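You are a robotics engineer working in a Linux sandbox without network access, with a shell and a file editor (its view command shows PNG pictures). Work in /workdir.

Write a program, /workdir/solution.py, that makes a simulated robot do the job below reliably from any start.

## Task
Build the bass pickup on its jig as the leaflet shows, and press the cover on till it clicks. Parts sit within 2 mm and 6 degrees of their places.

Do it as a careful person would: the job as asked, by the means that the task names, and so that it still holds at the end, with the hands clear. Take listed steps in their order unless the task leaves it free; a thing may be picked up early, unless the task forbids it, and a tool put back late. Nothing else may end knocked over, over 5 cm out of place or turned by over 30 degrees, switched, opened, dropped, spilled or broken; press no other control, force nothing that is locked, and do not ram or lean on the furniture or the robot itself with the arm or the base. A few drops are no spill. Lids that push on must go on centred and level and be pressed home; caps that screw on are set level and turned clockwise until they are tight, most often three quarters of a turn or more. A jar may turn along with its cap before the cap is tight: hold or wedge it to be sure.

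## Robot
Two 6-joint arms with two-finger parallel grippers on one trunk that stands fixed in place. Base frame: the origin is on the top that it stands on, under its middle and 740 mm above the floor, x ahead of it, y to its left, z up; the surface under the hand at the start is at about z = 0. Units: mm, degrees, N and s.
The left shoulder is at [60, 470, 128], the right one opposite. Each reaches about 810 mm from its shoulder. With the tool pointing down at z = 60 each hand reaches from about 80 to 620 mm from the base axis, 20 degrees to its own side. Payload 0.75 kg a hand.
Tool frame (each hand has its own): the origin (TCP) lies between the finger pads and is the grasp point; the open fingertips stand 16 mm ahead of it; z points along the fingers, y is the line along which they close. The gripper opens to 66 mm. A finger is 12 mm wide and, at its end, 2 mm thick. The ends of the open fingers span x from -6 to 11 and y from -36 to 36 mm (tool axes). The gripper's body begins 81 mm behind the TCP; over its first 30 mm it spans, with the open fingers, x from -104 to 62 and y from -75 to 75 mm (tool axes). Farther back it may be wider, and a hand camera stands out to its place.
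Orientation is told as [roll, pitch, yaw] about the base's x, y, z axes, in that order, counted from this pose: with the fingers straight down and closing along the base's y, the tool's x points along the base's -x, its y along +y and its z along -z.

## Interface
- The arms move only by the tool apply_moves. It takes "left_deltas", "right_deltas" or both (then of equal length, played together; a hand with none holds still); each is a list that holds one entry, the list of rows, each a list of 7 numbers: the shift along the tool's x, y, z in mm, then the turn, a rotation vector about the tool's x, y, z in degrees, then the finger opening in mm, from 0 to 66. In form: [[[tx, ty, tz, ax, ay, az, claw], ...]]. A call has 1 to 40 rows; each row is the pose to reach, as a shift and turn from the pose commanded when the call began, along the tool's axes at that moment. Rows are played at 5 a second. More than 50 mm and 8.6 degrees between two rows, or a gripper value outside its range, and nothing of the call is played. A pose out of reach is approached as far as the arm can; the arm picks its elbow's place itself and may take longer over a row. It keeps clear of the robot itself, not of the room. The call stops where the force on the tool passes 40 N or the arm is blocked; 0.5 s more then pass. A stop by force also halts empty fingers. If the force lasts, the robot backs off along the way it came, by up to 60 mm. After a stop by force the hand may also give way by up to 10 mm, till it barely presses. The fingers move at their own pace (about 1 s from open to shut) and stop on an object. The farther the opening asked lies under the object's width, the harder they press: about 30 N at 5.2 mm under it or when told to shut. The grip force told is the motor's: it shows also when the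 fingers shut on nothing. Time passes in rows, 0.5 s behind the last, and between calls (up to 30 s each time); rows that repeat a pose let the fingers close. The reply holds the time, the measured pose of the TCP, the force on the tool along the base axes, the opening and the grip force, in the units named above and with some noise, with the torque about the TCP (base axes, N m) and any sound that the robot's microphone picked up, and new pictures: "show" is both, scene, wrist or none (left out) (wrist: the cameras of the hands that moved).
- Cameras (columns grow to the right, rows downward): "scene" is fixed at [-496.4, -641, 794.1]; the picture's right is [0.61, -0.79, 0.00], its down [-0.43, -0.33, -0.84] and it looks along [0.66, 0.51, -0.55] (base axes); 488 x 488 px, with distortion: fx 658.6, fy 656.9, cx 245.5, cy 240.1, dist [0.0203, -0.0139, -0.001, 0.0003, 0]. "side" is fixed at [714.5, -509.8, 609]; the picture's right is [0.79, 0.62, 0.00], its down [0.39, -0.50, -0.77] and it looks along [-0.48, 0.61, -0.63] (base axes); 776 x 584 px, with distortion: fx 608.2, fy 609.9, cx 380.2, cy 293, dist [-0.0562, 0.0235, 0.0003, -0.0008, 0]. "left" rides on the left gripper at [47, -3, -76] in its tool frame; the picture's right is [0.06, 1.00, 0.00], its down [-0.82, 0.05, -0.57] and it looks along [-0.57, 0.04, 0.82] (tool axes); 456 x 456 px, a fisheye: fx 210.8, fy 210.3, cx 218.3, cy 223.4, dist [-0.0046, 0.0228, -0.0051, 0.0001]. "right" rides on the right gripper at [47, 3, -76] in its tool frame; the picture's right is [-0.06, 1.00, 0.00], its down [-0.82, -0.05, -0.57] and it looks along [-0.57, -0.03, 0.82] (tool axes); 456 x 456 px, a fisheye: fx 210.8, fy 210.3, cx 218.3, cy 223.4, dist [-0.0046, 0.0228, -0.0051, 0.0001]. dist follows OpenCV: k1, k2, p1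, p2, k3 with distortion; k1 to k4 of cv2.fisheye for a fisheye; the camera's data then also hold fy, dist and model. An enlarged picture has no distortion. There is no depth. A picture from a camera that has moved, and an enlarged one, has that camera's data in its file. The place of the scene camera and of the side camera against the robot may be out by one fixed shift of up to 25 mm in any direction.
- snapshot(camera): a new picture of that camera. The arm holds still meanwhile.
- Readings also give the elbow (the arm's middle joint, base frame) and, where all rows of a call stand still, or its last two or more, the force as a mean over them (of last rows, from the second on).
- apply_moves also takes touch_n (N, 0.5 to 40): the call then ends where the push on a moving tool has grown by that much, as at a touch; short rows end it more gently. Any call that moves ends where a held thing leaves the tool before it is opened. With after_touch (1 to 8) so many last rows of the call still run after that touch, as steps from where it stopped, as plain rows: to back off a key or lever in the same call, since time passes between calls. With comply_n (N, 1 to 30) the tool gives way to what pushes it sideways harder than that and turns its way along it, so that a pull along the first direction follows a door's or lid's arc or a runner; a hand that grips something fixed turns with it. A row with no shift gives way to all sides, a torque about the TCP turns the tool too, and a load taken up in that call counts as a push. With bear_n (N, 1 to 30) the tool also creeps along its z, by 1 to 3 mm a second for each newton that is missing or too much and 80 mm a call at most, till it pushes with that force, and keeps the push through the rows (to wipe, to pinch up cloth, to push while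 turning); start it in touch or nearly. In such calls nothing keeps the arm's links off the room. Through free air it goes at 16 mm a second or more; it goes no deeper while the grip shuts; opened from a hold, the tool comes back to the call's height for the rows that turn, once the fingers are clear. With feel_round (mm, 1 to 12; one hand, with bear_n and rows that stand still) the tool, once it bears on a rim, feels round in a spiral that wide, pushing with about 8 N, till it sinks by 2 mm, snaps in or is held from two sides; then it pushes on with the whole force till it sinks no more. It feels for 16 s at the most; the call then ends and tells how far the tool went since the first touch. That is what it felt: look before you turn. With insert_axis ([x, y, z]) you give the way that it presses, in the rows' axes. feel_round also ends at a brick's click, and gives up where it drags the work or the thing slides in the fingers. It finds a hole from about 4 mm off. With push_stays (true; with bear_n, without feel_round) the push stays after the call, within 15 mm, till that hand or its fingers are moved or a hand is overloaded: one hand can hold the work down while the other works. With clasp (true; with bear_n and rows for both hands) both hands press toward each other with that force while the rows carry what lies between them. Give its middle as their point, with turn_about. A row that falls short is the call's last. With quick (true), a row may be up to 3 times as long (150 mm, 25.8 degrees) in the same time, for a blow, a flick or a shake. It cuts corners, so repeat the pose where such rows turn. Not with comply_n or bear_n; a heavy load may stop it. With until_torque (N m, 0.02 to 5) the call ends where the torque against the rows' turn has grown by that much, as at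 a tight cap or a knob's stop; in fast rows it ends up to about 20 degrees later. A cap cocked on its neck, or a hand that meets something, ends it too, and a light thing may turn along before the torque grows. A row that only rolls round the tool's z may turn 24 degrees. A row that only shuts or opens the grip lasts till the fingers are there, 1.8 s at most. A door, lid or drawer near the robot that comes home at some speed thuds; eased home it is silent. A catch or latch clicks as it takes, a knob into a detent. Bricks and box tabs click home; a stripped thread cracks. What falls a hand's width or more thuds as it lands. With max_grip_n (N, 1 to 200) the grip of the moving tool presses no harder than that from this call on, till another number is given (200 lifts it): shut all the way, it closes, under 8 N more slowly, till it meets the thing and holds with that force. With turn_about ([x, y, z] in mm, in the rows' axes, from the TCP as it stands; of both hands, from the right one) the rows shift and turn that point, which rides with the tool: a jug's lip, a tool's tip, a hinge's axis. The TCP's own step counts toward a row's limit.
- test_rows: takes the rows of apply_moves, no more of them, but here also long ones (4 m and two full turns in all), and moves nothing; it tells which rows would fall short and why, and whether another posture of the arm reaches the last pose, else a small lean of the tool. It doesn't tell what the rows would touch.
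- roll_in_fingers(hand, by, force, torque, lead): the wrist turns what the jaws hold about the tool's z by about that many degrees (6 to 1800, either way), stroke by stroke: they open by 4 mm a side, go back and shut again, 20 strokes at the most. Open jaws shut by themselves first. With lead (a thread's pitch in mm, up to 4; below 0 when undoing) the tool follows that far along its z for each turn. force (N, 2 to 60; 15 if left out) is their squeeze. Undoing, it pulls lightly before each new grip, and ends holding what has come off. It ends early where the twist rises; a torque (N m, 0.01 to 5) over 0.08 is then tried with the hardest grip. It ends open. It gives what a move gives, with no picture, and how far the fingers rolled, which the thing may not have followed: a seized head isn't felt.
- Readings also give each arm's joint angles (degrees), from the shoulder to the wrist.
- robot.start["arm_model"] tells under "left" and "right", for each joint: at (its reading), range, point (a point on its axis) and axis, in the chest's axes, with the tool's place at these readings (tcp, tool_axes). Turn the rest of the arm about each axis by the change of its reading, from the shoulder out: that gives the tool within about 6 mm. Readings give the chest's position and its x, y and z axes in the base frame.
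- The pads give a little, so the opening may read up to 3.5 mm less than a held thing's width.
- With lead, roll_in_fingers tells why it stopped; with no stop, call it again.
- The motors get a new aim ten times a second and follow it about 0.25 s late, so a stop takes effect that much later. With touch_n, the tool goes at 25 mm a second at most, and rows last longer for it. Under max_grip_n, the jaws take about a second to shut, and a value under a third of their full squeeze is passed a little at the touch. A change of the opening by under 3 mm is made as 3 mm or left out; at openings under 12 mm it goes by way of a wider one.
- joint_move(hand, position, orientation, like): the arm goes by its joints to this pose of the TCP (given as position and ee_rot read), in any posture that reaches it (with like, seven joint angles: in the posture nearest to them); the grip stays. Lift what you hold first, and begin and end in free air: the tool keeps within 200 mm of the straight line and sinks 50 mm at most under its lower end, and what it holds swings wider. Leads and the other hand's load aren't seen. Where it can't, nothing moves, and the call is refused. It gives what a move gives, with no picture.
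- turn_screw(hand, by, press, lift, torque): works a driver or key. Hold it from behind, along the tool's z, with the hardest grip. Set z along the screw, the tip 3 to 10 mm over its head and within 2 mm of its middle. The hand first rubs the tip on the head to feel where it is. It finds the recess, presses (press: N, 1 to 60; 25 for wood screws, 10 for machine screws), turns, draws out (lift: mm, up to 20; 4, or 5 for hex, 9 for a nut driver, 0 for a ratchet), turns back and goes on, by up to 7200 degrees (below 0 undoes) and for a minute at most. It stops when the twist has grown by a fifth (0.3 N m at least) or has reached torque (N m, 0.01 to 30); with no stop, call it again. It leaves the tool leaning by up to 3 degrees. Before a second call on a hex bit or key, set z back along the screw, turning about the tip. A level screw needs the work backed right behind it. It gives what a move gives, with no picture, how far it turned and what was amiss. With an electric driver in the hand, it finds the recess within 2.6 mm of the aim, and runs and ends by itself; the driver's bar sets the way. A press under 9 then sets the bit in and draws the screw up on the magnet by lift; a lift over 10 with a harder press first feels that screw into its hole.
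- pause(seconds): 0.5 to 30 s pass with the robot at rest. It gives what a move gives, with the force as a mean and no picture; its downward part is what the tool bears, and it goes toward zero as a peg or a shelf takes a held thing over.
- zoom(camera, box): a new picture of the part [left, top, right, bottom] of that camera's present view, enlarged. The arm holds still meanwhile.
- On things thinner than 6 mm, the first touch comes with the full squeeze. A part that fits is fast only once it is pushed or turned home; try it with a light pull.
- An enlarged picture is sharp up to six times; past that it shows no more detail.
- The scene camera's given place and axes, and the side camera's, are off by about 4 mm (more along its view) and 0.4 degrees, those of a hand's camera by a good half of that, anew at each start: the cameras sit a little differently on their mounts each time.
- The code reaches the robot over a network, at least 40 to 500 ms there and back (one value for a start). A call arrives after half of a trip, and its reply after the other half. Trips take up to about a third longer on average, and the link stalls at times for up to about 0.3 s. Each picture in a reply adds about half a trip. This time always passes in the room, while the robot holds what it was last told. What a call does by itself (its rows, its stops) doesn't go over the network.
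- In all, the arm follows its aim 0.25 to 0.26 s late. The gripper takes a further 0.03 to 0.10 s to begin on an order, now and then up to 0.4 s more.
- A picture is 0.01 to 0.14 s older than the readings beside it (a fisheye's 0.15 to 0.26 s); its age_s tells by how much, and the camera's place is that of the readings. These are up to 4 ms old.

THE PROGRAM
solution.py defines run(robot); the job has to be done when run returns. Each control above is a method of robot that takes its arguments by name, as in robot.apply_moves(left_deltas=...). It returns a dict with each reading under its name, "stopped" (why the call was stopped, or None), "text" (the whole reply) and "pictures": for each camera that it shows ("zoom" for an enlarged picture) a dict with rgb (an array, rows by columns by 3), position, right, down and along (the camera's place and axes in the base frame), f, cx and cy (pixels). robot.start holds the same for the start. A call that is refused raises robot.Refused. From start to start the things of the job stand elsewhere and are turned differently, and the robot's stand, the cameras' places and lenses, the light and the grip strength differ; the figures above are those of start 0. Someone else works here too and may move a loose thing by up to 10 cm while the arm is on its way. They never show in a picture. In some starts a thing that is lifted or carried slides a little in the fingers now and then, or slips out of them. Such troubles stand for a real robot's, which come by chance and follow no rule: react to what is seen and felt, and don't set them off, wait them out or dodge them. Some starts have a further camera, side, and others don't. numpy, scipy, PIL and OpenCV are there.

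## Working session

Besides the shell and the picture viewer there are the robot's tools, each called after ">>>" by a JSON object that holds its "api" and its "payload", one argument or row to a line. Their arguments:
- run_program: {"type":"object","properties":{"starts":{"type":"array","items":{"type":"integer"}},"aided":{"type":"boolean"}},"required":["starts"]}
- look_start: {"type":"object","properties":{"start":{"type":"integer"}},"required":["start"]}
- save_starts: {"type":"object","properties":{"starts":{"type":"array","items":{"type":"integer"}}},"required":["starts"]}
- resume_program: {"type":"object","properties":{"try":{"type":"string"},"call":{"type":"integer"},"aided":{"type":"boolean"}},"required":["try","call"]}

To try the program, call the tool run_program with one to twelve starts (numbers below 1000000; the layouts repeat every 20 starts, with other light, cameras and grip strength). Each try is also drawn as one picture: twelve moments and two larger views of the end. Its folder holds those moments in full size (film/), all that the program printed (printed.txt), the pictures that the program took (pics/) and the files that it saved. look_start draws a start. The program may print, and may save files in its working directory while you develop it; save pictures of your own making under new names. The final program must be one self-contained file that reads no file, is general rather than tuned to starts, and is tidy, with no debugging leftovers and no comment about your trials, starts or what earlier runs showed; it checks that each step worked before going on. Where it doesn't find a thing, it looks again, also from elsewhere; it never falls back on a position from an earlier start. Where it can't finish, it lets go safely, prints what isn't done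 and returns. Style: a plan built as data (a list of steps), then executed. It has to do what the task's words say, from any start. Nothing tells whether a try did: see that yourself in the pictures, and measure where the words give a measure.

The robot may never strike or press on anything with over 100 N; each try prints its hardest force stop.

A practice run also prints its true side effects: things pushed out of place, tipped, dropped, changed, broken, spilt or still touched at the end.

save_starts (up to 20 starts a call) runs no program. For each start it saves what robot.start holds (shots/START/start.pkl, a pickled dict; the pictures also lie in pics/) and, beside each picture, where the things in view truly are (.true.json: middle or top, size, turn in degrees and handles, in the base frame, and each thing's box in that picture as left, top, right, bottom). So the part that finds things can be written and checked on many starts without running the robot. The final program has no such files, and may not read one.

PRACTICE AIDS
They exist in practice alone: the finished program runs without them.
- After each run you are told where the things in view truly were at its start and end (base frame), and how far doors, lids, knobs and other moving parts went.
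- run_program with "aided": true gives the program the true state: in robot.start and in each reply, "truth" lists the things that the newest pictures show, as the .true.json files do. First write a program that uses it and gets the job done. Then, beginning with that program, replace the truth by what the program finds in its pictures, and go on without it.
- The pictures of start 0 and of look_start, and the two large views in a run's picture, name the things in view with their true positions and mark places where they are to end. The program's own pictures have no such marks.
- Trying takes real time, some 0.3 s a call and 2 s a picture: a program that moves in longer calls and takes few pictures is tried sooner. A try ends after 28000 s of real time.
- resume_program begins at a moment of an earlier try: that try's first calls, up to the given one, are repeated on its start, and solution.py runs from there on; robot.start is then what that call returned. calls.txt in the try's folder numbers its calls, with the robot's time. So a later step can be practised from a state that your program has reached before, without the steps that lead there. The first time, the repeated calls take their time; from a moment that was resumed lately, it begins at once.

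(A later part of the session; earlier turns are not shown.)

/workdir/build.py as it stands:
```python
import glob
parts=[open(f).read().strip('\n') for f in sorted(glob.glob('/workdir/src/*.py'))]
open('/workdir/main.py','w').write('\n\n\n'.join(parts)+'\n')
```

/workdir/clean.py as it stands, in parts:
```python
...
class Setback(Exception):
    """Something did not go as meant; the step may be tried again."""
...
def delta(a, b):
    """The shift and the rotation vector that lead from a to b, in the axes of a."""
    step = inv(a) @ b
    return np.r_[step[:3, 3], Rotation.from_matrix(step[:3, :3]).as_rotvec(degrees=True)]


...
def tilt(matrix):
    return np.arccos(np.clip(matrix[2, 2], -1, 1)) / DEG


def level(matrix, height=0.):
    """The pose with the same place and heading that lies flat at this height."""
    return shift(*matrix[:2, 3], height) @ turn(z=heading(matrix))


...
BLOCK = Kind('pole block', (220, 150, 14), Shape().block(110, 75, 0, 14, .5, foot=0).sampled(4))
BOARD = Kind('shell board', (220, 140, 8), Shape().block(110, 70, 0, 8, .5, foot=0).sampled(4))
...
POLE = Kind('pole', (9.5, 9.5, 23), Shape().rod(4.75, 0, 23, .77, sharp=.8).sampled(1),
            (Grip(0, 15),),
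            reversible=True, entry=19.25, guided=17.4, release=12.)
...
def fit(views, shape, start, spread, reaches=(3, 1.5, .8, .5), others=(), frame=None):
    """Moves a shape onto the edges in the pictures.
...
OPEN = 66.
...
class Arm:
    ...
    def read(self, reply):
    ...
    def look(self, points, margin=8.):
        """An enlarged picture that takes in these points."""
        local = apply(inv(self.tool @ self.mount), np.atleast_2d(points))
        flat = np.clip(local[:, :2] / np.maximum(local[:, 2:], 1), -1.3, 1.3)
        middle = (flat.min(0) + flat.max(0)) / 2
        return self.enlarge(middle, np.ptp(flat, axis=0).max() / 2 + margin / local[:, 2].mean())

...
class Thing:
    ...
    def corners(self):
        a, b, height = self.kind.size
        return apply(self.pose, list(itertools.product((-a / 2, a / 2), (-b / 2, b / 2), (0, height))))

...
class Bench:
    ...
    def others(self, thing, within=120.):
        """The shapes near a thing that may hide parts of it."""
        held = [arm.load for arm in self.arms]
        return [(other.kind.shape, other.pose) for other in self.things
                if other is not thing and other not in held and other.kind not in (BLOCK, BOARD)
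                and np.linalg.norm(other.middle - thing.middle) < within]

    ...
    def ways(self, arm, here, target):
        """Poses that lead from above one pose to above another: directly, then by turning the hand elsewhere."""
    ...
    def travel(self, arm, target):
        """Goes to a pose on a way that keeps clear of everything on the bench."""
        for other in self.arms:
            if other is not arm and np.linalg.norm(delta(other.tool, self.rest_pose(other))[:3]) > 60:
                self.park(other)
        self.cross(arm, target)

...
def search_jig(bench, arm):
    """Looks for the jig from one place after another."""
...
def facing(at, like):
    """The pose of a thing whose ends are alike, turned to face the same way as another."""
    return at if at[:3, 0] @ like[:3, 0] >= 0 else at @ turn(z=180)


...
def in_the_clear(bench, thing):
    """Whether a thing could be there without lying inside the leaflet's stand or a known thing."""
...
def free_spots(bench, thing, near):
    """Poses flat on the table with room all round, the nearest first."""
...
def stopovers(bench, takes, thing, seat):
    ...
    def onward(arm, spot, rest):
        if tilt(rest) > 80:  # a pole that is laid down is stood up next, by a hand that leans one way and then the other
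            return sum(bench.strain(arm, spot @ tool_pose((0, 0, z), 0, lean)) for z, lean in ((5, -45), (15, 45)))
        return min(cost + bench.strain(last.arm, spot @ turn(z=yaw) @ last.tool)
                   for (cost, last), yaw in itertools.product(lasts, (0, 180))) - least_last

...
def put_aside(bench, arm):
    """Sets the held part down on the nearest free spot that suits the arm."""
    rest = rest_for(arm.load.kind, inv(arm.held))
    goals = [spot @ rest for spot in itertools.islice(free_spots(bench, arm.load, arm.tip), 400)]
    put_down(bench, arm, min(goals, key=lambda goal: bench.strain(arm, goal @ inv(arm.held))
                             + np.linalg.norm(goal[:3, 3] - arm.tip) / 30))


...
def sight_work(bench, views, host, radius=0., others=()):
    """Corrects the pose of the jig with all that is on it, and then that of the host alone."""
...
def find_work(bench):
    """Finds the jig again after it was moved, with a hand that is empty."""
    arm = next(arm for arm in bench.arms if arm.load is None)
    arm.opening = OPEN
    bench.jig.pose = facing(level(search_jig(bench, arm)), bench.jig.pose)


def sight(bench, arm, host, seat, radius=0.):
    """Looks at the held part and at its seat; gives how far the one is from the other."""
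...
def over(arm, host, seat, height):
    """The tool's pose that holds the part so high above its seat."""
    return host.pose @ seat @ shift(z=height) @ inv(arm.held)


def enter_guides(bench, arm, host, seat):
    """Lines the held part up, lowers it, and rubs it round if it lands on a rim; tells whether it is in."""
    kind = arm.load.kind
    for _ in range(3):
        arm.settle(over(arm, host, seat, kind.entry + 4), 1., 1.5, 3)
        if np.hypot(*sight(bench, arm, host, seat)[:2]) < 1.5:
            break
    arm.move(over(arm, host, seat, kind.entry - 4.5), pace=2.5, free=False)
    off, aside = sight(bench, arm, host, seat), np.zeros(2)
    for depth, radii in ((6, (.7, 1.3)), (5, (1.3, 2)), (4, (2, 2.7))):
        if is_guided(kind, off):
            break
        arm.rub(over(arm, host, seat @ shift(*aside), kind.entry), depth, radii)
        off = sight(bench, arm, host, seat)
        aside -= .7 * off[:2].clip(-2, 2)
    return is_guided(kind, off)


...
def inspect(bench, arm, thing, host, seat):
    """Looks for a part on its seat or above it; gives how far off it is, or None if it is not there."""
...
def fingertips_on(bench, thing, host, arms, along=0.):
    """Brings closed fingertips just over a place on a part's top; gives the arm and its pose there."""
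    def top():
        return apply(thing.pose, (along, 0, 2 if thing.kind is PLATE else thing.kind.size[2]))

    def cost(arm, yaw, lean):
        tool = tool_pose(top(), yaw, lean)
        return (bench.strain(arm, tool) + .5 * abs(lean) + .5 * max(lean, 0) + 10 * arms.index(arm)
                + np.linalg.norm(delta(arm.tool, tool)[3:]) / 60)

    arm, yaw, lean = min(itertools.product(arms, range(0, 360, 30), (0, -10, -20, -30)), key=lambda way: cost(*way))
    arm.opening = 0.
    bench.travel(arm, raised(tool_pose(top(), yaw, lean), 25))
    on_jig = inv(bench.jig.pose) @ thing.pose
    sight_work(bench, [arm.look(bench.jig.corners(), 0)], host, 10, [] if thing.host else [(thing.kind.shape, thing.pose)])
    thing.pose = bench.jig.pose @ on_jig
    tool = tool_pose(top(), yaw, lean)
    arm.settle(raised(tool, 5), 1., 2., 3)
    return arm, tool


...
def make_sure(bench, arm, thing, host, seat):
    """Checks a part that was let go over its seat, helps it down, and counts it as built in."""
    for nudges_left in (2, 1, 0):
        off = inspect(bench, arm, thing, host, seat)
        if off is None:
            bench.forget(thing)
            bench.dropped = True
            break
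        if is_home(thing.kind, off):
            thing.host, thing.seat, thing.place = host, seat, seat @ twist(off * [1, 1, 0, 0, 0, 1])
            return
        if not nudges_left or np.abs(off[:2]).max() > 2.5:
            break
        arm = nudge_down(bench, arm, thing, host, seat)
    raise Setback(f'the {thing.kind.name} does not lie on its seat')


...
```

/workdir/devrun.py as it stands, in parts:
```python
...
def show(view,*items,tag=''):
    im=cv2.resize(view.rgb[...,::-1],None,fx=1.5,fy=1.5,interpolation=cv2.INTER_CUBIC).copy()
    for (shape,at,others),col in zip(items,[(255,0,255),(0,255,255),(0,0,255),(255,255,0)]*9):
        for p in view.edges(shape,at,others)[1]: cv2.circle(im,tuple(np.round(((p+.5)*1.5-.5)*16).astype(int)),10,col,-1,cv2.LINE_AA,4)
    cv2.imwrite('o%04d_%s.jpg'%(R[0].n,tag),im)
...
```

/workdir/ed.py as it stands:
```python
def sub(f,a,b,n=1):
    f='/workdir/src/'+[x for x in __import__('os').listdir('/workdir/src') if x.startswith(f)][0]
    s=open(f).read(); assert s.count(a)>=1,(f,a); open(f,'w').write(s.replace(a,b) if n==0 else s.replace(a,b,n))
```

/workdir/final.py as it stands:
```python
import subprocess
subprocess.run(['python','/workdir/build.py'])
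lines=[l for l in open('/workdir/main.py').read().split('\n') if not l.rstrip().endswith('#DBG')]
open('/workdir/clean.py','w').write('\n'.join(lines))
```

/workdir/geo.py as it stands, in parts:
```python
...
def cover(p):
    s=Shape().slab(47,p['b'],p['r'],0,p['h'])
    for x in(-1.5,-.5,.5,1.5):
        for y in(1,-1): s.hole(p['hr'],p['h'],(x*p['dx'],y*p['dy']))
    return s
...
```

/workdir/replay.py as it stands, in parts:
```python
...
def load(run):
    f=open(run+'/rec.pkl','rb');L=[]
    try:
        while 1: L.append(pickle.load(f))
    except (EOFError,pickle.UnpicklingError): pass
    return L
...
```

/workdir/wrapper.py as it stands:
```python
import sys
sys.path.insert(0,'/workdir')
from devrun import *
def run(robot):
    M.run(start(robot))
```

```bash
cd /workdir; for d in runs/02[0-9]_*; do if [ -f $d/dbg.txt ]; then echo "$d $(grep ' press ' $d/dbg.txt | tail -1 | cut -c1-120)"; fi; done; grep -h -o "heard[^|]\{0,40\}" runs/02*/calls.txt | sort | uniq -c | sort -rn | head -20
```

```text
runs/020_start22 
runs/020_start26 
runs/020_start29 
runs/020_start30 [501 1082s] press 20 [ 0.58 -1.22  0.22] [-3.7  6.8 22.6] snap
runs/020_start31 [425 878s] press 20 [ 1.   -0.79  0.3 ] [-2.3  2.5 18. ] snap
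runs/020_start32 [570 1125s] press 23 [ 0.25 -0.51  0.02] [-3.7  5.2 17.2] snap
runs/020_start33 
runs/020_start48 
runs/021_start14 [469 1035s] press 23 [ 0.34 -0.68 -0.69] [-2.7  6.5 19.7] snap
runs/021_start16 [434 837s] press 14 [-0.46 -0.99 -0.64] [-1.5  3.7 14.6] snap
runs/021_start19 
runs/021_start22 [503 1058s] press 14 [ 0.29 -0.62 -0.51] [-0.7  2.5 15.9] snap
runs/021_start26 [472 946s] press 14 [ 0.52 -1.32  0.14] [-2.3  3.9 14.2] snap
runs/021_start29 [667 1366s] press 14 [-0.46 -0.41  0.43] [-0.8  1.4 14.6] snap
runs/021_start33 [459 862s] press 20 [-0.29 -1.99 -0.23] [-1.1  3.8 15.6] snap
runs/021_start48 
runs/022_start48 
runs/023_start17 [447 943s] press 26 [ 0.76  0.32 -0.3 ] [-3.6  6.2 20.3] snap
runs/023_start19 [530 1183s] press 20 [-0.2  -1.3   0.06] [-1.5  5.6 20.8] snap
runs/023_start21 [479 904s] press 14 [ 1.9  -1.6   0.49] [ 0.1  0.9 11.1] snap
runs/023_start24 [407 952s] press 11 [ 0.05 -0.98 -0.1 ] [-1.2  2.8 15. ] snap
runs/023_start27 [438 822s] press 17 [ 0.99 -1.9   0.01] [ 0.8  0.5 15.1] snap
runs/023_start35 [419 868s] press 20 [ 0.31 -0.61 -0.3 ] [-2.   8.1 19.4] snap
runs/023_start38 [430 846s] press 26 [-0.55  0.1  -0.14] [-7.3  9.4 21.7] snap
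runs/023_start48 [572 1130s] press 26 [-0.03 -0.53 -0.43] [-3.8  6.7 21. ] snap
runs/024_start17 
runs/026_start100 [500 945s] press 23 [ 0.74 -1.25 -0.33] [-2.   6.2 21.6] snap
runs/026_start102 [602 1249s] press 14 [ 1.3  -1.1  -0.83] [ 0.2  1.2 13.8] snap
runs/026_start103 [566 1178s] press 17 [-0.04 -1.08 -0.73] [-2.1  4.2 18.6] snap
runs/026_start105 [455 900s] press 23 [0.11 0.68 0.11] [-2.7  8.  23.8] snap
runs/026_start106 [465 1073s] press 20 [ 0.73  0.12 -0.29] [-5.4  9.5 20.3] snap
runs/026_start113 
runs/027_start201 
runs/027_start204 
runs/027_start207 [693 1439s] press 20 [ 1.33 -2.41  0.07] [-2.1  2.6 14.8] snap
runs/027_start215 
runs/028_start201 
runs/028_start204 
runs/028_start215 
runs/029_start201 [556 1136s] press 20 [ 0.43  0.37 -0.08] [-3.8  5.4 19.9] snap
runs/029_start204 
runs/029_start215 [588 1152s] press 17 [ 0.29 -1.93  0.15] [-1.3  4.1 15.7] snap
```

```bash
cd /workdir; df -h . | tail -1; cat > an26.py <<'E'
import pickle,glob,sys
for f in sorted(glob.glob('runs/02[3-9]_*/rec.pkl')):
    h=open(f,'rb');n=0;out=[]
    try:
        pickle.load(h)
        while True:
            name,k,r=pickle.load(h);n+=1
            if r.get('heard'): out.append((n,r['heard']))
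    except Exception as e: pass
    print(f,n,out)
E
python an26.py; cat src/l_job.py; cat faults.py faultlist.py
```

```text
/dev/vda        252G   22G   60G  27% /
runs/023_start17/rec.pkl 451 [(447, 'snap')]
runs/023_start19/rec.pkl 534 [(530, 'snap')]
runs/023_start21/rec.pkl 483 [(479, 'snap')]
runs/023_start24/rec.pkl 411 [(407, 'snap')]
runs/023_start27/rec.pkl 442 [(438, 'snap')]
runs/023_start35/rec.pkl 423 [(419, 'snap')]
runs/023_start38/rec.pkl 434 [(430, 'snap')]
runs/023_start48/rec.pkl 576 [(572, 'snap')]
runs/024_start17/rec.pkl 70 []
runs/026_start100/rec.pkl 504 [(500, 'snap')]
runs/026_start102/rec.pkl 606 [(602, 'snap')]
runs/026_start103/rec.pkl 570 [(566, 'snap')]
runs/026_start105/rec.pkl 459 [(455, 'snap')]
runs/026_start106/rec.pkl 469 [(465, 'snap')]
runs/026_start113/rec.pkl 665 []
runs/027_start201/rec.pkl 594 []
runs/027_start204/rec.pkl 456 []
runs/027_start207/rec.pkl 697 [(693, 'snap')]
runs/027_start215/rec.pkl 245 []
runs/028_start201/rec.pkl 343 [(130, 'thud')]
runs/028_start204/rec.pkl 757 []
runs/028_start215/rec.pkl 811 []
runs/029_start201/rec.pkl 560 [(556, 'snap')]
runs/029_start204/rec.pkl 642 []
runs/029_start215/rec.pkl 592 [(588, 'snap')]
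# ---------------------------------------------------------------- the job

def build_in(bench, kind, host_kind, host_number, seat):
    """Fetches a part of this kind and seats it on a part that is built in already."""
    host = bench.built(host_kind)[host_number]
    if bench.stale or not bench.loose(kind):
        survey(bench)
    if not bench.loose(kind):
        raise Setback(f'no loose {kind.name} is to be seen')
    thing = min(bench.loose(kind), key=lambda part: np.linalg.norm(part.middle - host.middle))
    for _ in range(4):
        move = approach(bench, thing, host.pose @ seat)
        arm = move.hold.arm
        keep(bench, 'take')  #DBG
        take(bench, thing, move)
        if move.final:
            spin = turn(z=heading(inv(host.pose @ seat) @ move.goal))
            seat_part(bench, arm, host, seat @ spin)
            return make_sure(bench, arm, thing, host, seat)
        put_down(bench, arm, move.goal)
    raise Setback(f'the {kind.name} cannot be brought to its seat')


def press_home(bench):
    """Presses on the middle of the cover, ever harder, till it clicks."""
    cover = bench.built(COVER)[0]
    try:
        arm, tool = fingertips_on(bench, cover, cover.host, bench.arms)
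    except JigMoved:
        find_work(bench)
        raise
    arm.move(raised(tool, -4), pace=2.5, free=False)
    for depth in range(8, 48, 3):
        arm.push(raised(tool, -depth))
        dbg('press', depth, arm.tip - apply(tool, TIP), arm.force, arm.reply.get('heard'))  #DBG
        if arm.reply.get('heard'):
            break
    heard = arm.reply.get('heard')
    arm.push(raised(tool, 2))
    arm.move(raised(tool, 35), pace=6)
    if not heard:
        raise Setback('the cover did not click')


def stand_clear(bench):
    for arm in bench.arms:
        bench.park(arm)


@dataclass(frozen=True)
class Step:
    title: str
    action: object
    arguments: tuple = ()


PLAN = [
    Step('getting the hands ready', get_ready),
    Step('finding the jig', calibrate),
    Step('baseplate on the jig', build_in, (PLATE, JIG, 0, shift(z=26))),
    Step('ferrite bar between the lugs', build_in, (BAR, PLATE, 0, shift(z=2))),
    *[Step(f'coil {number + 1} on its pins', build_in, (COIL, PLATE, 0, shift(0, y, 8.25)))
      for number, y in enumerate(COIL_ROWS)],
    *[Step(f'pole {slot + 1} in coil {number + 1}', build_in, (POLE, COIL, number, shift(x, 0, -6.25)))
      for number in range(2) for slot, x in enumerate(POLE_SLOTS)],
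    Step('cover over the coils', build_in, (COVER, PLATE, 0, shift(z=2))),
    Step('pressing the cover home', press_home),
]
FINISH = Step('taking the hands clear', stand_clear)


def carry_out(bench, step, attempts=6):
    """Tries a step, each time beginning with empty hands; tells whether it got done."""
    for _ in range(attempts):
        try:
            clear_hands(bench)
            step.action(bench, *step.arguments)
            return True
        except (Setback, bench.robot.Refused) as setback:
            print(f'{step.title}: {setback}')
            dbg('SETBACK', step.title, setback)  #DBG
    return False


def run(robot):
    bench = Bench(robot)
    steps = list(PLAN)
    while steps and carry_out(bench, steps[0]):
        dbg('DONE', steps[0].title)  #DBG
        steps.pop(0)
        keep(bench, 'step', len(PLAN) - len(steps))  #DBG
    carry_out(bench, FINISH)
    if steps:
        print('Not done:', '; '.join(step.title for step in steps))
    else:
        print('The pickup is built and its cover has clicked home.')
import sys,os,re
sys.path.insert(0,'/workdir')
from devrun import *
S=int(re.search(r'start(\d+)',os.getcwd()).group(1))
exec(open('/workdir/faultlist.py').read())
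F=list(FAULTS.get(S,[]))
_carry=M.carry_out;_sight=M.sight;cur=[None]
def carry(bench,step,*a,**k):
    cur[0]=step.title
    for f in list(F):
        if f[0]=='jig' and step.title.startswith(f[1]):
            F.remove(f);bench.jig.pose=M.shift(*f[2][:2])@bench.jig.pose@M.turn(z=f[2][2]);dbg('FAULT',f)
    return _carry(bench,step,*a,**k)
def sight(bench,arm,*a,**k):
    for f in list(F):
        if f[0]=='drop' and cur[0].startswith(f[1]):
            F.remove(f);dbg('FAULT',f);arm.move(M.shift(*f[2])@arm.tool);arm.grip(min(arm.width+14,66),6);arm.move(M.raised(arm.tool,25));arm.grip(0.,7)
            raise M.Setback('injected drop')
    return _sight(bench,arm,*a,**k)
M.carry_out=carry;M.sight=sight
def run(robot):
    M.run(start(robot))
FAULTS={201:[('drop','baseplate',(90,10,0)),('jig','coil 2',(-30,60,-25)),('jig','pole 2 in coil 1',(12,15,5)),('jig','cover',(19,0,0)),('jig','pressing',(40,40,20))],
204:[('drop','baseplate',(110,30,0)),('drop','ferrite',(100,0,0)),('drop','pole 2 in coil 2',(-12,9,0)),('drop','cover',(130,-10,0))],
215:[('drop','baseplate',(0,75,0)),('drop','coil 2',(0,-60,10))]}
```

```bash
cd /workdir; cp -r src src_029; cat > e1.py <<'E'
from ed import sub
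sub('d_', """        self.adrift = False                              # whether a stop has left the aim unknown
""", """        self.adrift = False                              # whether a stop has left the aim unknown
        self.clicked = False                             # whether a catch has been heard to take
""")
sub('d_', """        self.force = np.array(reply[self.hand + '_force'])
""", """        self.force = np.array(reply[self.hand + '_force'])  #DBG
        self.clicked |= any(sound in str(reply.get('heard')) for sound in ('snap', 'click'))
""")
sub('f_', """    def count(self, kind):
""", """    @property
    def clicked(self):
        return any(arm.clicked for arm in self.arms)

    def count(self, kind):
""")
sub('f_', "for number, way in enumerate(self.ways(arm, here, target)):", "for way in self.ways(arm, here, target):")
sub('f_', "dbg('cross', arm.hand, most, number) if most < 17 or number > 3 else 0  #DBG", "dbg('cross', arm.hand, most, len(best)) if most < 17 or len(best) > 2 else 0  #DBG")
sub('l_', """        if arm.reply.get('heard'):
            break
    heard = arm.reply.get('heard')
""", """        if bench.clicked:
            break
""")
sub('l_', "    if not heard:\n", "    if not bench.clicked:\n")
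sub('l_', "attempts=6", "attempts=8")
E
python e1.py; sed -n 1,45p src/k_seating.py; sed -n 168,198p src/h_survey.py; awk 'length>120{print FILENAME": "FNR": "length}' clean.py
```

```text
# ---------------------------------------------------------------- seating a part

def sight_work(bench, views, host, radius=0., others=()):
    """Corrects the pose of the jig with all that is on it, and then that of the host alone."""
    jig, shape, others = bench.jig, bench.work(), list(others)
    starts = [jig.pose] + (hunt(views[-1], shape, jig.pose, radius, (-2, 0, 2), others, count=2) if radius else [])
    at, quality = best_fit(views, shape, starts, (3, 3, 1, .5, .5, 2), others=others,
                           reaches=(3, 1.5, .8, .5) if radius else (1.5, .8, .5))
    dbg(' work', quality, delta(jig.pose, at))  #DBG
    if quality < .4:
        show(views[-1], (shape, at, others), tag='badwork')  #DBG
        raise JigMoved('the jig is not where it was')
    jig.pose = at
    if host is not jig:
        at, quality = fit(views, host.kind.shape, host.host.pose @ host.seat, (.5, .5, .1, .05, .05, .4),
                          (1, .6, .4), others + bench.others(host))
        dbg(' host', quality, delta(host.host.pose @ host.seat, at))  #DBG
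        host.pose = at


def find_work(bench):
    """Finds the jig again after it was moved, with a hand that is empty."""
    arm = next(arm for arm in bench.arms if arm.load is None)
    arm.opening = OPEN
    bench.jig.pose = facing(level(search_jig(bench, arm)), bench.jig.pose)


def sight(bench, arm, host, seat, radius=0.):
    """Looks at the held part and at its seat; gives how far the one is from the other."""
    kind = arm.load.kind
    arm.load.pose = arm.tool @ arm.held
    wide = [arm.look(bench.jig.corners(), 0)] if radius else []
    entering = Thing(kind, host.pose @ seat @ shift(z=kind.entry))
    view = arm.look(np.vstack([arm.load.corners(), entering.corners()]), 18)
    if not sight_held(arm, view, [(host.kind.shape, host.pose)] * (kind is POLE), min(radius, 3)):
        raise Setback(f'the {kind.name} cannot be made out in the fingers')
    sight_work(bench, [view] + wide, host, radius, [(kind.shape, arm.load.pose)])
    off = delta(host.pose @ seat, arm.load.pose)
    show(view, (kind.shape, arm.load.pose, [(host.kind.shape, host.pose)] * (kind is POLE)), (bench.work(), bench.jig.pose, [(kind.shape, arm.load.pose)]), tag='sight')  #DBG
    dbg('sight', off, 'F', arm.force)  #DBG
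    return off


def is_guided(kind, off):
    """Whether a part that is so far from its seat has entered its guides."""
def recognise(bench, views):
    """Adds what the pictures show to the things on the bench, till the stock is complete."""
    sweeps = [Sweep(own) for own in ([view for view in views if view.arm == arm.hand] for arm in bench.arms) if own]
    for kind, count in STOCK.items():
        if bench.count(kind) >= count:
            continue
        supports = [thing for thing in bench.things if bench.bears(thing)]
        found = []
        for sweep, lie in itertools.product(sweeps, lies(kind)):
            clear = (item for item in sweep.candidates(lie, supports) if in_the_clear(bench, Thing(kind, item[1])))
            found += [(merit * lie.odds * looks_right(sweep.views, lie, at), sweep.views, lie, at)
                      for merit, at in itertools.islice(clear, 40)]
        for score, own, lie, at in sorted(found, key=lambda item: -item[0] * trust(bench, Thing(kind, item[3]))):
            thing = Thing(kind, at)
            if score > .12 and in_the_clear(bench, thing):
                dbg('found', kind.name, score, thing.middle, tilt(at), bench.count(kind) < count, *[at] * hasattr(bench, 'test'))  #DBG
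                if bench.count(kind) < count:
                    if kind is not POLE:
                        spread = (4, 4, 0, 0, 0, 3) if kind in (BLOCK, BOARD) else kind.spread(4, 4, 3, 1, 3, 3)
                        thing.pose, _ = fit(own, kind.shape, at, spread, (4, 3, 2, 1.5), frame=at @ inv(lie.rest))
                    bench.things.append(thing)


def survey(bench):
    """Finds all loose things anew, each time from other places."""
    bench.surveys += 1
    views = overviews(bench, *((WIDER_SURVEY, -25), (SURVEY, 0), (SURVEY, 25))[bench.surveys % 3])
    bench.things = [thing for thing in bench.things if bench.is_built(thing)]
    recognise(bench, views)
    bench.stale = False
    keep(bench, 'survey', views)  #DBG
clean.py: 1441: 121
clean.py: 1773: 123
```

```bash
cd /workdir; cat > e2.py <<'E'
from ed import sub
sub('k_', """        at, quality = fit(views, host.kind.shape, host.host.pose @ host.seat, (.5, .5, .1, .05, .05, .4),
                          (1, .6, .4), others + bench.others(host))
        dbg(' host', quality, delta(host.host.pose @ host.seat, at))  #DBG
        host.pose = at
""", """        host.pose, _ = fit(views, host.kind.shape, host.host.pose @ host.seat, (.5, .5, .1, .05, .05, .4),
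                           (1, .6, .4), others + bench.others(host))
        dbg(' host', _, delta(host.host.pose @ host.seat, host.pose))  #DBG
""")
sub('k_', '''def find_work(bench):
    """Finds the jig again after it was moved, with a hand that is empty."""
    arm = next(arm for arm in bench.arms if arm.load is None)
    arm.opening = OPEN
    bench.jig.pose = facing(level(search_jig(bench, arm)), bench.jig.pose)
''', '''def at_the_jig(action, bench, *arguments):
    """Does something at the jig; if that was moved, an empty hand finds it and the action begins again."""
    try:
        return action(bench, *arguments)
    except JigMoved:
        arm = next(arm for arm in bench.arms if arm.load is None)
        arm.opening = OPEN
        bench.jig.pose = facing(level(search_jig(bench, arm)), bench.jig.pose)
        return action(bench, *arguments)
''')
sub('k_', """    off = delta(host.pose @ seat, arm.load.pose)
    show(view,""", """    show(view,""")
sub('k_', """    dbg('sight', off, 'F', arm.force)  #DBG
    return off
""", """    dbg('sight', delta(host.pose @ seat, arm.load.pose), 'F', arm.force)  #DBG
    return delta(host.pose @ seat, arm.load.pose)
""")
sub('k_', '''    kind = arm.load.kind

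    def arrive():
        bench.travel(arm, over(arm, host, seat, max(kind.entry + 14, 28)))
        sight(bench, arm, host, seat, 10)

    try:
        arrive()
    except JigMoved:
        find_work(bench)
        arrive()
''', '''    kind = arm.load.kind
    at_the_jig(arrive, bench, arm, host, seat)
''')
sub('k_', '''def enter_guides(''', '''def arrive(bench, arm, host, seat):
    """Carries the held part to well above its seat and takes a first look."""
    bench.travel(arm, over(arm, host, seat, max(arm.load.kind.entry + 14, 28)))
    sight(bench, arm, host, seat, 10)


def enter_guides(''')
sub('k_', "off = inspect(bench, arm, thing, host, seat)", "off = at_the_jig(inspect, bench, arm, thing, host, seat)")
sub('k_', """    sight_work(bench, [arm.look(bench.jig.corners(), 0)], host, 10, [] if thing.host else [(thing.kind.shape, thing.pose)])
""", """    unbuilt = [] if thing.host else [(thing.kind.shape, thing.pose)]
    sight_work(bench, [arm.look(bench.jig.corners(), 0)], host, 10, unbuilt)
""")
sub('l_', """    try:
        arm, tool = fingertips_on(bench, cover, cover.host, bench.arms)
    except JigMoved:
        find_work(bench)
        raise
""", """    arm, tool = at_the_jig(fingertips_on, bench, cover, cover.host, bench.arms)
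""")
sub('i_', "        if tilt(rest) > 80:  # a pole that is laid down is stood up next, by a hand that leans one way and then the other\n",
 "        if tilt(rest) > 80:  # a pole that is laid down is stood up next: the hand leans one way, then the other\n")
sub('h_', """            if score > .12 and in_the_clear(bench, thing):
                dbg('found', kind.name, score, thing.middle, tilt(at), bench.count(kind) < count, *[at] * hasattr(bench, 'test'))  #DBG
                if bench.count(kind) < count:
                    if kind is not POLE:
                        spread = (4, 4, 0, 0, 0, 3) if kind in (BLOCK, BOARD) else kind.spread(4, 4, 3, 1, 3, 3)
                        thing.pose, _ = fit(own, kind.shape, at, spread, (4, 3, 2, 1.5), frame=at @ inv(lie.rest))
                    bench.things.append(thing)
""", """            if score > .12 and in_the_clear(bench, thing): dbg('found', kind.name, score, thing.middle, tilt(at), bench.count(kind) < count, *[at] * hasattr(bench, 'test'))  #DBG
            if score > .12 and bench.count(kind) < count and in_the_clear(bench, thing):
                if kind is not POLE:
                    spread = (4, 4, 0, 0, 0, 3) if kind in (BLOCK, BOARD) else kind.spread(4, 4, 3, 1, 3, 3)
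                    thing.pose, _ = fit(own, kind.shape, at, spread, (4, 3, 2, 1.5), frame=at @ inv(lie.rest))
                bench.things.append(thing)
""")
sub('j_', """    goals = [spot @ rest for spot in itertools.islice(free_spots(bench, arm.load, arm.tip), 400)]
""", """    goals = [spot @ rest for spot in itertools.islice(free_spots(bench, arm.load, arm.tip), 400)]
    if not goals:
        raise Setback(f'there is no room to put the {arm.load.kind.name} down')
""")
E
python e2.py; python final.py; grep -n "find_work\|dbg\|show(\|keep(" clean.py; awk 'length>120{print FILENAME": "FNR": "length}' clean.py
cat > unused.py <<'E'
import ast,re,sys
src=open('clean.py').read();t=ast.parse(src)
names=set()
for n in ast.walk(t):
    if isinstance(n,(ast.FunctionDef,ast.ClassDef)): names.add(n.name)
    if isinstance(n,ast.Name) and isinstance(n.ctx,ast.Store): names.add(n.id)
    if isinstance(n,ast.Attribute) and isinstance(n.ctx,ast.Store): names.add(n.attr)
loads={n.id for n in ast.walk(t) if isinstance(n,ast.Name) and isinstance(n.ctx,ast.Load)}|{n.attr for n in ast.walk(t) if isinstance(n,ast.Attribute) and isinstance(n.ctx,ast.Load)}
print('never read:',sorted(names-loads))
for f in ast.walk(t):
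    if isinstance(f,ast.FunctionDef):
        st={n.id for n in ast.walk(f) if isinstance(n,ast.Name) and isinstance(n.ctx,ast.Store)}|{a.arg for a in f.args.args}
        ld={n.id for n in ast.walk(f) if isinstance(n,ast.Name) and isinstance(n.ctx,ast.Load)}
        if st-ld-{'_','self'}: print(f.name,st-ld-{'_','self'})
import builtins
allst=names|{a.arg for f in ast.walk(t) if isinstance(f,(ast.FunctionDef,ast.Lambda)) for a in f.args.args+f.args.kwonlyargs+[x for x in (f.args.vararg,f.args.kwarg) if x]}
imp={(a.asname or a.name) for n in ast.walk(t) if isinstance(n,(ast.Import,ast.ImportFrom)) for a in n.names}
print('undefined:',{n.id for n in ast.walk(t) if isinstance(n,ast.Name)}-allst-imp-set(dir(builtins)))
print('unused imports',imp-loads)
E
python unused.py
```

```text
never read: ['_', '__init__']
undefined: {'setback'}
unused imports set()
```

```bash
cd /workdir; cp wrapper.py solution.py; cp clean.py solution_030.py
```

```text
(no output)
```

>>> {"api": "run_program", "payload": {
  "starts": [308,309,312,313,319,302,303,310]
}}

```text
start 308: the program ran to its end; ended at 1787 s after 801 calls; force stops 0; side effects: none; picture: runs/030_start308/film.png
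truly, at the start (base frame, mm): pickup jig middle [295.0, -14.0, 17.0], turned 110.0 degrees; brass baseplate middle [215.0, 190.0, 26.0], turned -90.0 degrees; ferrite bar middle [275.0, 190.0, 19.0], turned -90.0 degrees; copper coil middle [329.0, -193.0, 21.0], turned -118.0 degrees; copper coil middle [364.0, -298.0, 18.0], turned -134.0 degrees; steel pole middle [150.0, -133.0, 12.0], turned 12.0 degrees; steel pole middle [248.0, -132.0, 12.0], turned -81.0 degrees; steel pole middle [389.0, -152.0, 12.0], turned -9.0 degrees; steel pole middle [185.0, -117.0, 5.0], turned 18.0 degrees; steel pole middle [242.0, -161.0, 18.0], turned -90.0 degrees; steel pole middle [242.0, -197.0, 18.0], turned -90.0 degrees; steel pole middle [235.0, -312.0, 5.0], turned 179.0 degrees; steel pole middle [284.0, -302.0, 12.0], turned 96.0 degrees; pickup cover middle [351.0, 149.0, 19.0], turned 84.0 degrees; pole block middle [270.0, -215.0, 7.0], turned -90.0 degrees; shell board middle [270.0, 190.0, 8.0], turned -90.0 degrees
truly, at the end (base frame, mm): pickup jig middle [295.0, -14.0, 17.0], turned 110.0 degrees; brass baseplate middle [295.0, -14.0, 36.0], turned -69.0 degrees; ferrite bar middle [295.0, -14.0, 31.0], turned 110.0 degrees; copper coil middle [284.0, -18.0, 41.0], turned -69.0 degrees; copper coil middle [305.0, -10.0, 41.0], turned 111.0 degrees; steel pole middle [309.0, -19.0, 40.0], turned 158.0 degrees; steel pole middle [294.0, -45.0, 40.0], turned -52.0 degrees; steel pole middle [274.0, 8.0, 40.0], turned 4.0 degrees; steel pole middle [287.0, -27.0, 40.0], turned -23.0 degrees; steel pole middle [280.0, -9.0, 40.0], turned 24.0 degrees; steel pole middle [315.0, -36.0, 40.0], turned 23.0 degrees; steel pole middle [130.0, -89.0, 5.0],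 turned -61.0 degrees; steel pole middle [302.0, -1.0, 40.0], turned -140.0 degrees; pickup cover middle [351.0, 149.0, 19.0], turned 84.0 degrees; pole block middle [270.0, -216.0, 7.0], turned -90.0 degrees; shell board middle [270.0, 190.0, 8.0], turned -90.0 degrees
pole 4 in coil 2: the fingers did not get the pole
pole 4 in coil 2: the pole is not where it was seen
pole 4 in coil 2: the pole is not where it was seen
pole 4 in coil 2: no arm can get at the pole
pole 4 in coil 2: the pole is not where it was seen
pole 4 in coil 2: the pole is not where it was seen
pole 4 in coil 2: no arm can get at the pole
pole 4 in coil 2: the pole is not where it was seen
Not done: pole 4 in coil 2; cover over the coils; pressing the cover home

start 309: the program ran to its end; ended at 1506 s after 714 calls; force stops 0; side effects: none; picture: runs/030_start309/film.png
truly, at the start (base frame, mm): pickup jig middle [287.0, 39.0, 17.0], turned -168.0 degrees; brass baseplate middle [206.0, 229.0, 26.0], turned -91.0 degrees; ferrite bar middle [266.0, 228.0, 19.0], turned -91.0 degrees; copper coil middle [326.0, -119.0, 21.0], turned 163.0 degrees; copper coil middle [377.0, -209.0, 21.0], turned 76.0 degrees; steel pole middle [178.0, -72.0, 12.0], turned -104.0 degrees; steel pole middle [392.0, -76.0, 12.0], turned 178.0 degrees; steel pole middle [144.0, -226.0, 12.0], turned -6.0 degrees; steel pole middle [162.0, -252.0, 12.0], turned -3.0 degrees; steel pole middle [242.0, -111.0, 18.0], turned -90.0 degrees; steel pole middle [219.0, -247.0, 12.0], turned 151.0 degrees; steel pole middle [252.0, -262.0, 5.0], turned -4.0 degrees; steel pole middle [242.0, -219.0, 18.0], turned -90.0 degrees; pickup cover middle [351.0, 304.0, 17.0], turned -101.0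 degrees; pickup leaflet middle [533.0, 28.0, 133.0], turned -90.0 degrees; shell board middle [261.0, 228.0, 8.0], turned -91.0 degrees
truly, at the end (base frame, mm): pickup jig middle [287.0, 39.0, 17.0], turned -168.0 degrees; brass baseplate middle [287.0, 39.0, 36.0], turned -168.0 degrees; ferrite bar middle [287.0, 39.0, 31.0], turned -168.0 degrees; copper coil middle [284.0, 49.0, 41.0], turned 12.0 degrees; copper coil middle [289.0, 27.0, 41.0], turned 12.0 degrees; steel pole middle [257.0, 44.0, 40.0], turned -3.0 degrees; steel pole middle [275.0, 48.0, 40.0], turned -143.0 degrees; steel pole middle [280.0, 25.0, 40.0], turned -123.0 degrees; steel pole middle [317.0, 33.0, 40.0], turned -152.0 degrees; steel pole middle [294.0, 52.0, 40.0], turned -50.0 degrees; steel pole middle [261.0, 21.0, 40.0], turned 105.0 degrees; steel pole middle [299.0, 29.0, 40.0], turned -153.0 degrees; steel pole middle [312.0, 56.0, 40.0], turned -18.0 degrees; pickup cover middle [287.0, 39.0, 39.0], turned -168.0 degrees; shell board middle [261.0, 228.0, 8.0], turned -91.0 degrees; pole block middle [270.0, -165.0, 7.0], turned -90.0 degrees
pole 4 in coil 1: the pole is not where it was seen
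pole 4 in coil 1: the pole is not where it was seen
pole 1 in coil 2: the pole is not where it was seen
pole 1 in coil 2: the pole is not where it was seen
The pickup is built and its cover has clicked home.

start 312: the program ran to its end; ended at 845 s after 452 calls; force stops 0; side effects: none; picture: runs/030_start312/film.png
truly, at the start (base frame, mm): pickup jig middle [374.0, 16.0, 17.0], turned -90.0 degrees; brass baseplate middle [265.0, 190.0, 26.0], turned -90.0 degrees; ferrite bar middle [325.0, 190.0, 19.0], turned -90.0 degrees; copper coil middle [336.0, -170.0, 21.0], turned 93.0 degrees; copper coil middle [396.0, -307.0, 16.0], turned -131.0 degrees; steel pole middle [195.0, -282.0, 12.0], turned 40.0 degrees; steel pole middle [250.0, -197.0, 18.0], turned -90.0 degrees; steel pole middle [250.0, -233.0, 18.0], turned -90.0 degrees; steel pole middle [234.0, -307.0, 12.0], turned 67.0 degrees; steel pole middle [292.0, -161.0, 18.0], turned -90.0 degrees; steel pole middle [292.0, -197.0, 18.0], turned -90.0 degrees; steel pole middle [292.0, -233.0, 18.0], turned -90.0 degrees; steel pole middle [292.0, -269.0, 18.0], turned -90.0 degrees; pickup cover middle [415.0, 278.0, 17.0], turned -123.0 degrees; shell board middle [320.0, 190.0, 8.0], turned -90.0 degrees; pickup leaflet middle [587.0, -9.0, 133.0], turned -90.0 degrees
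truly, at the end (base frame, mm): pickup jig middle [374.0, 16.0, 17.0], turned -90.0 degrees; brass baseplate middle [374.0, 16.0, 36.0], turned -90.0 degrees; ferrite bar middle [374.0, 15.0, 31.0], turned 90.0 degrees; copper coil middle [363.0, 15.0, 41.0], turned 90.0 degrees; copper coil middle [386.0, 16.0, 41.0], turned 90.0 degrees; steel pole middle [386.0, 25.0, 40.0], turned -99.0 degrees; steel pole middle [363.0, 25.0, 40.0], turned -29.0 degrees; steel pole middle [386.0, -13.0, 40.0], turned -59.0 degrees; steel pole middle [385.0, 44.0, 40.0], turned -131.0 degrees; steel pole middle [363.0, -13.0, 40.0], turned -29.0 degrees; steel pole middle [363.0, 6.0, 40.0], turned -57.0 degrees; steel pole middle [363.0, 44.0, 40.0], turned 159.0 degrees; steel pole middle [386.0, 6.0, 40.0], turned -29.0 degrees; pickup cover middle [374.0, 16.0, 39.0], turned 90.0 degrees; pole block middle [320.0, -216.0, 7.0], turned -90.0 degrees; shell board middle [320.0, 190.0, 8.0], turned -90.0 degrees
The pickup is built and its cover has clicked home.

start 313: the program ran to its end; ended at 889 s after 437 calls; force stops 0; side effects: none; picture: runs/030_start313/film.png
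truly, at the start (base frame, mm): pickup jig middle [228.0, -20.0, 17.0], turned -135.0 degrees; brass baseplate middle [225.0, 178.0, 26.0], turned -82.0 degrees; ferrite bar middle [284.0, 186.0, 19.0], turned -82.0 degrees; copper coil middle [298.0, -215.0, 21.0], turned -90.0 degrees; copper coil middle [353.0, -215.0, 21.0], turned -90.0 degrees; steel pole middle [153.0, -180.0, 12.0], turned 15.0 degrees; steel pole middle [359.0, -295.0, 12.0], turned 58.0 degrees; steel pole middle [395.0, -164.0, 12.0], turned 74.0 degrees; steel pole middle [395.0, -255.0, 12.0], turned -136.0 degrees; steel pole middle [242.0, -161.0, 18.0], turned -90.0 degrees; steel pole middle [242.0, -197.0, 18.0], turned -90.0 degrees; steel pole middle [280.0, -315.0, 5.0], turned -6.0 degrees; steel pole middle [242.0, -269.0, 18.0], turned -90.0 degrees; pickup cover middle [351.0, 195.0, 19.0], turned -82.0 degrees; pole block middle [270.0, -215.0, 7.0], turned -90.0 degrees; shell board middle [279.0, 185.0, 8.0], turned -82.0 degrees
truly, at the end (base frame, mm): pickup jig middle [228.0, -20.0, 17.0], turned -135.0 degrees; brass baseplate middle [228.0, -20.0, 36.0], turned 45.0 degrees; ferrite bar middle [229.0, -20.0, 31.0], turned -135.0 degrees; copper coil middle [220.0, -13.0, 41.0], turned -135.0 degrees; copper coil middle [236.0, -29.0, 41.0], turned -135.0 degrees; steel pole middle [243.0, -22.0, 40.0], turned 59.0 degrees; steel pole middle [240.0, 8.0, 40.0], turned 12.0 degrees; steel pole middle [256.0, -9.0, 40.0], turned -30.0 degrees; steel pole middle [214.0, -19.0, 40.0], turned 120.0 degrees; steel pole middle [216.0, -49.0, 40.0], turned -43.0 degrees; steel pole middle [229.0, -36.0, 40.0], turned -42.0 degrees; steel pole middle [227.0, -6.0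, 40.0], turned 122.0 degrees; steel pole middle [200.0, -32.0, 40.0], turned -42.0 degrees; pickup cover middle [228.0, -20.0, 39.0], turned -135.0 degrees; pole block middle [270.0, -216.0, 7.0], turned -90.0 degrees; shell board middle [279.0, 185.0, 8.0], turned -82.0 degrees
The pickup is built and its cover has clicked home.

start 319: the program ran to its end; ended at 945 s after 458 calls; force stops 0; side effects: none; picture: runs/030_start319/film.png
truly, at the start (base frame, mm): pickup jig middle [220.0, 40.0, 17.0], turned -90.0 degrees; brass baseplate middle [165.0, 238.0, 26.0], turned -93.0 degrees; ferrite bar middle [225.0, 234.0, 19.0], turned -93.0 degrees; copper coil middle [253.0, -139.0, 21.0], turned -70.0 degrees; copper coil middle [303.0, -165.0, 21.0], turned -90.0 degrees; steel pole middle [94.0, -220.0, 12.0], turned -92.0 degrees; steel pole middle [339.0, -215.0, 12.0], turned -95.0 degrees; steel pole middle [104.0, -80.0, 12.0], turned 146.0 degrees; steel pole middle [99.0, -250.0, 12.0], turned 98.0 degrees; steel pole middle [192.0, -111.0, 18.0], turned -90.0 degrees; steel pole middle [237.0, -261.0, 5.0], turned -170.0 degrees; steel pole middle [192.0, -183.0, 18.0], turned -90.0 degrees; steel pole middle [192.0, -219.0, 18.0], turned -90.0 degrees; pickup cover middle [293.0, 230.0, 19.0], turned -93.0 degrees; pickup leaflet middle [451.0, 99.0, 133.0], turned -91.0 degrees; pole block middle [220.0, -165.0, 7.0], turned -90.0 degrees
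truly, at the end (base frame, mm): pickup jig middle [220.0, 40.0, 17.0], turned -90.0 degrees; brass baseplate middle [220.0, 40.0, 36.0], turned -90.0 degrees; ferrite bar middle [220.0, 39.0, 31.0], turned 90.0 degrees; copper coil middle [208.0, 39.0, 41.0], turned -90.0 degrees; copper coil middle [231.0, 39.0, 41.0], turned -90.0 degrees; steel pole middle [208.0, 11.0, 40.0], turned -37.0 degrees; steel pole middle [208.0, 30.0, 40.0], turned 105.0 degrees; steel pole middle [231.0, 30.0, 40.0], turned 41.0 degrees; steel pole middle [208.0, 68.0, 40.0], turned -14.0 degrees; steel pole middle [231.0, 11.0, 40.0], turned 119.0 degrees; steel pole middle [208.0, 49.0, 40.0], turned -45.0 degrees; steel pole middle [231.0, 49.0, 40.0], turned -29.0 degrees; steel pole middle [231.0, 68.0, 40.0], turned 1.0 degrees; pickup cover middle [220.0, 40.0, 39.0], turned 89.0 degrees; shell board middle [220.0, 234.0, 8.0], turned -93.0 degrees; pole block middle [220.0, -166.0, 7.0], turned -90.0 degrees
The pickup is built and its cover has clicked home.

start 302: the program ran to its end; ended at 1119 s after 446 calls; force stops 0; side effects: none; picture: runs/030_start302/film.png
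truly, at the start (base frame, mm): pickup jig middle [220.0, 40.0, 17.0], turned -90.0 degrees; brass baseplate middle [179.0, 228.0, 26.0], turned -90.0 degrees; ferrite bar middle [239.0, 227.0, 19.0], turned -90.0 degrees; copper coil middle [270.0, -94.0, 21.0], turned -2.0 degrees; copper coil middle [88.0, -78.0, 11.0], turned 95.0 degrees; steel pole middle [150.0, -111.0, 18.0], turned -90.0 degrees; steel pole middle [200.0, -74.0, 12.0], turned -74.0 degrees; steel pole middle [344.0, -142.0, 12.0], turned 124.0 degrees; steel pole middle [150.0, -219.0, 18.0], turned -90.0 degrees; steel pole middle [261.0, -250.0, 12.0], turned 175.0 degrees; steel pole middle [192.0, -147.0, 18.0], turned -90.0 degrees; steel pole middle [192.0, -183.0, 18.0], turned -90.0 degrees; steel pole middle [202.0, -251.0, 12.0], turned -84.0 degrees; pickup cover middle [291.0, 229.0, 19.0], turned -90.0 degrees; pickup leaflet middle [470.0, 39.0, 133.0], turned -88.0 degrees; pole block middle [220.0, -165.0, 7.0], turned -90.0 degrees
truly, at the end (base frame, mm): pickup jig middle [220.0, 40.0, 17.0], turned -90.0 degrees; brass baseplate middle [220.0, 40.0, 36.0], turned 90.0 degrees; ferrite bar middle [220.0, 40.0, 31.0], turned 90.0 degrees; copper coil middle [209.0, 40.0, 41.0], turned 90.0 degrees; copper coil middle [232.0, 39.0, 41.0], turned 90.0 degrees; steel pole middle [209.0, 30.0, 40.0], turned 120.0 degrees; steel pole middle [209.0, 11.0, 40.0], turned 15.0 degrees; steel pole middle [231.0, 11.0, 40.0], turned 161.0 degrees; steel pole middle [232.0, 30.0, 40.0], turned 122.0 degrees; steel pole middle [232.0, 49.0, 40.0], turned 136.0 degrees; steel pole middle [209.0, 49.0, 40.0], turned 1.0 degrees; steel pole middle [209.0, 68.0, 40.0], turned -27.0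 degrees; steel pole middle [232.0, 68.0, 40.0], turned 78.0 degrees; pickup cover middle [220.0, 40.0, 39.0], turned 89.0 degrees; shell board middle [234.0, 227.0, 8.0], turned -90.0 degrees; pole block middle [219.0, -167.0, 7.0], turned -89.0 degrees
The pickup is built and its cover has clicked home.

start 303: the program ran to its end; ended at 919 s after 428 calls; force stops 0; side effects: none; picture: runs/030_start303/film.png
truly, at the start (base frame, mm): pickup jig middle [239.0, 53.0, 17.0], turned 129.0 degrees; brass baseplate middle [265.0, 240.0, 26.0], turned -90.0 degrees; ferrite bar middle [325.0, 240.0, 19.0], turned -90.0 degrees; copper coil middle [348.0, -165.0, 21.0], turned -90.0 degrees; copper coil middle [229.0, -251.0, 18.0], turned -107.0 degrees; steel pole middle [274.0, -77.0, 12.0], turned -25.0 degrees; steel pole middle [311.0, -78.0, 12.0], turned 176.0 degrees; steel pole middle [438.0, -201.0, 12.0], turned -162.0 degrees; steel pole middle [443.0, -252.0, 12.0], turned -42.0 degrees; steel pole middle [292.0, -111.0, 18.0], turned -90.0 degrees; steel pole middle [345.0, -79.0, 12.0], turned 27.0 degrees; steel pole middle [292.0, -183.0, 18.0], turned -90.0 degrees; steel pole middle [292.0, -219.0, 18.0], turned -90.0 degrees; pickup cover middle [448.0, 305.0, 16.0], turned -19.0 degrees; pickup leaflet middle [569.0, -8.0, 133.0], turned -93.0 degrees; shell board middle [320.0, 240.0, 8.0], turned -90.0 degrees
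truly, at the end (base frame, mm): pickup jig middle [239.0, 53.0, 17.0], turned 129.0 degrees; brass baseplate middle [239.0, 53.0, 36.0], turned -51.0 degrees; ferrite bar middle [239.0, 52.0, 31.0], turned 129.0 degrees; copper coil middle [230.0, 45.0, 41.0], turned 129.0 degrees; copper coil middle [248.0, 60.0, 41.0], turned 129.0 degrees; steel pole middle [248.0, 23.0, 40.0], turned -156.0 degrees; steel pole middle [236.0, 38.0, 40.0], turned 119.0 degrees; steel pole middle [242.0, 67.0, 40.0], turned -126.0 degrees; steel pole middle [230.0, 82.0, 40.0], turned 22.0 degrees; steel pole middle [224.0, 53.0, 40.0], turned -20.0 degrees; steel pole middle [212.0, 67.0, 40.0], turned 2.0 degrees; steel pole middle [266.0, 38.0, 40.0], turned -21.0 degrees; steel pole middle [254.0, 52.0, 40.0], turned -21.0 degrees; pickup cover middle [239.0, 53.0, 39.0], turned -51.0 degrees; shell board middle [320.0, 240.0, 8.0], turned -90.0 degrees; pole block middle [320.0, -165.0, 7.0], turned -90.0 degrees
The pickup is built and its cover has clicked home.

start 310: the program ran to its end; ended at 1056 s after 517 calls; force stops 0; side effects: none; picture: runs/030_start310/film.png
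truly, at the start (base frame, mm): pickup jig middle [288.0, 85.0, 17.0], turned 177.0 degrees; brass baseplate middle [215.0, 240.0, 26.0], turned -90.0 degrees; ferrite bar middle [275.0, 240.0, 19.0], turned -90.0 degrees; copper coil middle [318.0, -155.0, 21.0], turned -89.0 degrees; copper coil middle [353.0, -165.0, 21.0], turned -90.0 degrees; steel pole middle [146.0, -251.0, 12.0], turned -131.0 degrees; steel pole middle [143.0, -100.0, 12.0], turned -88.0 degrees; steel pole middle [232.0, -77.0, 12.0], turned 143.0 degrees; steel pole middle [180.0, -260.0, 5.0], turned 19.0 degrees; steel pole middle [242.0, -111.0, 18.0], turned -90.0 degrees; steel pole middle [293.0, -252.0, 12.0], turned -61.0 degrees; steel pole middle [242.0, -183.0, 18.0], turned -90.0 degrees; steel pole middle [242.0, -219.0, 18.0], turned -90.0 degrees; pickup cover middle [353.0, 253.0, 19.0], turned 121.0 degrees; pickup leaflet middle [522.0, -48.0, 133.0], turned -86.0 degrees; shell board middle [270.0, 240.0, 8.0], turned -90.0 degrees
truly, at the end (base frame, mm): pickup jig middle [288.0, 85.0, 17.0], turned 177.0 degrees; brass baseplate middle [288.0, 85.0, 36.0], turned -3.0 degrees; ferrite bar middle [287.0, 85.0, 31.0], turned -3.0 degrees; copper coil middle [287.0, 73.0, 41.0], turned -3.0 degrees; copper coil middle [288.0, 96.0, 41.0], turned -3.0 degrees; steel pole middle [260.0, 97.0, 40.0], turned -22.0 degrees; steel pole middle [278.0, 74.0, 40.0], turned -172.0 degrees; steel pole middle [316.0, 72.0, 40.0], turned 70.0 degrees; steel pole middle [279.0, 96.0, 40.0], turned 70.0 degrees; steel pole middle [297.0, 73.0, 40.0], turned -30.0 degrees; steel pole middle [298.0, 96.0, 40.0], turned -152.0 degrees; steel pole middle [259.0, 74.0, 40.0],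 turned -18.0 degrees; steel pole middle [317.0, 95.0, 40.0], turned 150.0 degrees; pickup cover middle [288.0, 85.0, 39.0], turned -3.0 degrees; shell board middle [270.0, 240.0, 8.0], turned -90.0 degrees; pole block middle [270.0, -166.0, 7.0], turned -90.0 degrees
The pickup is built and its cover has clicked home.
```

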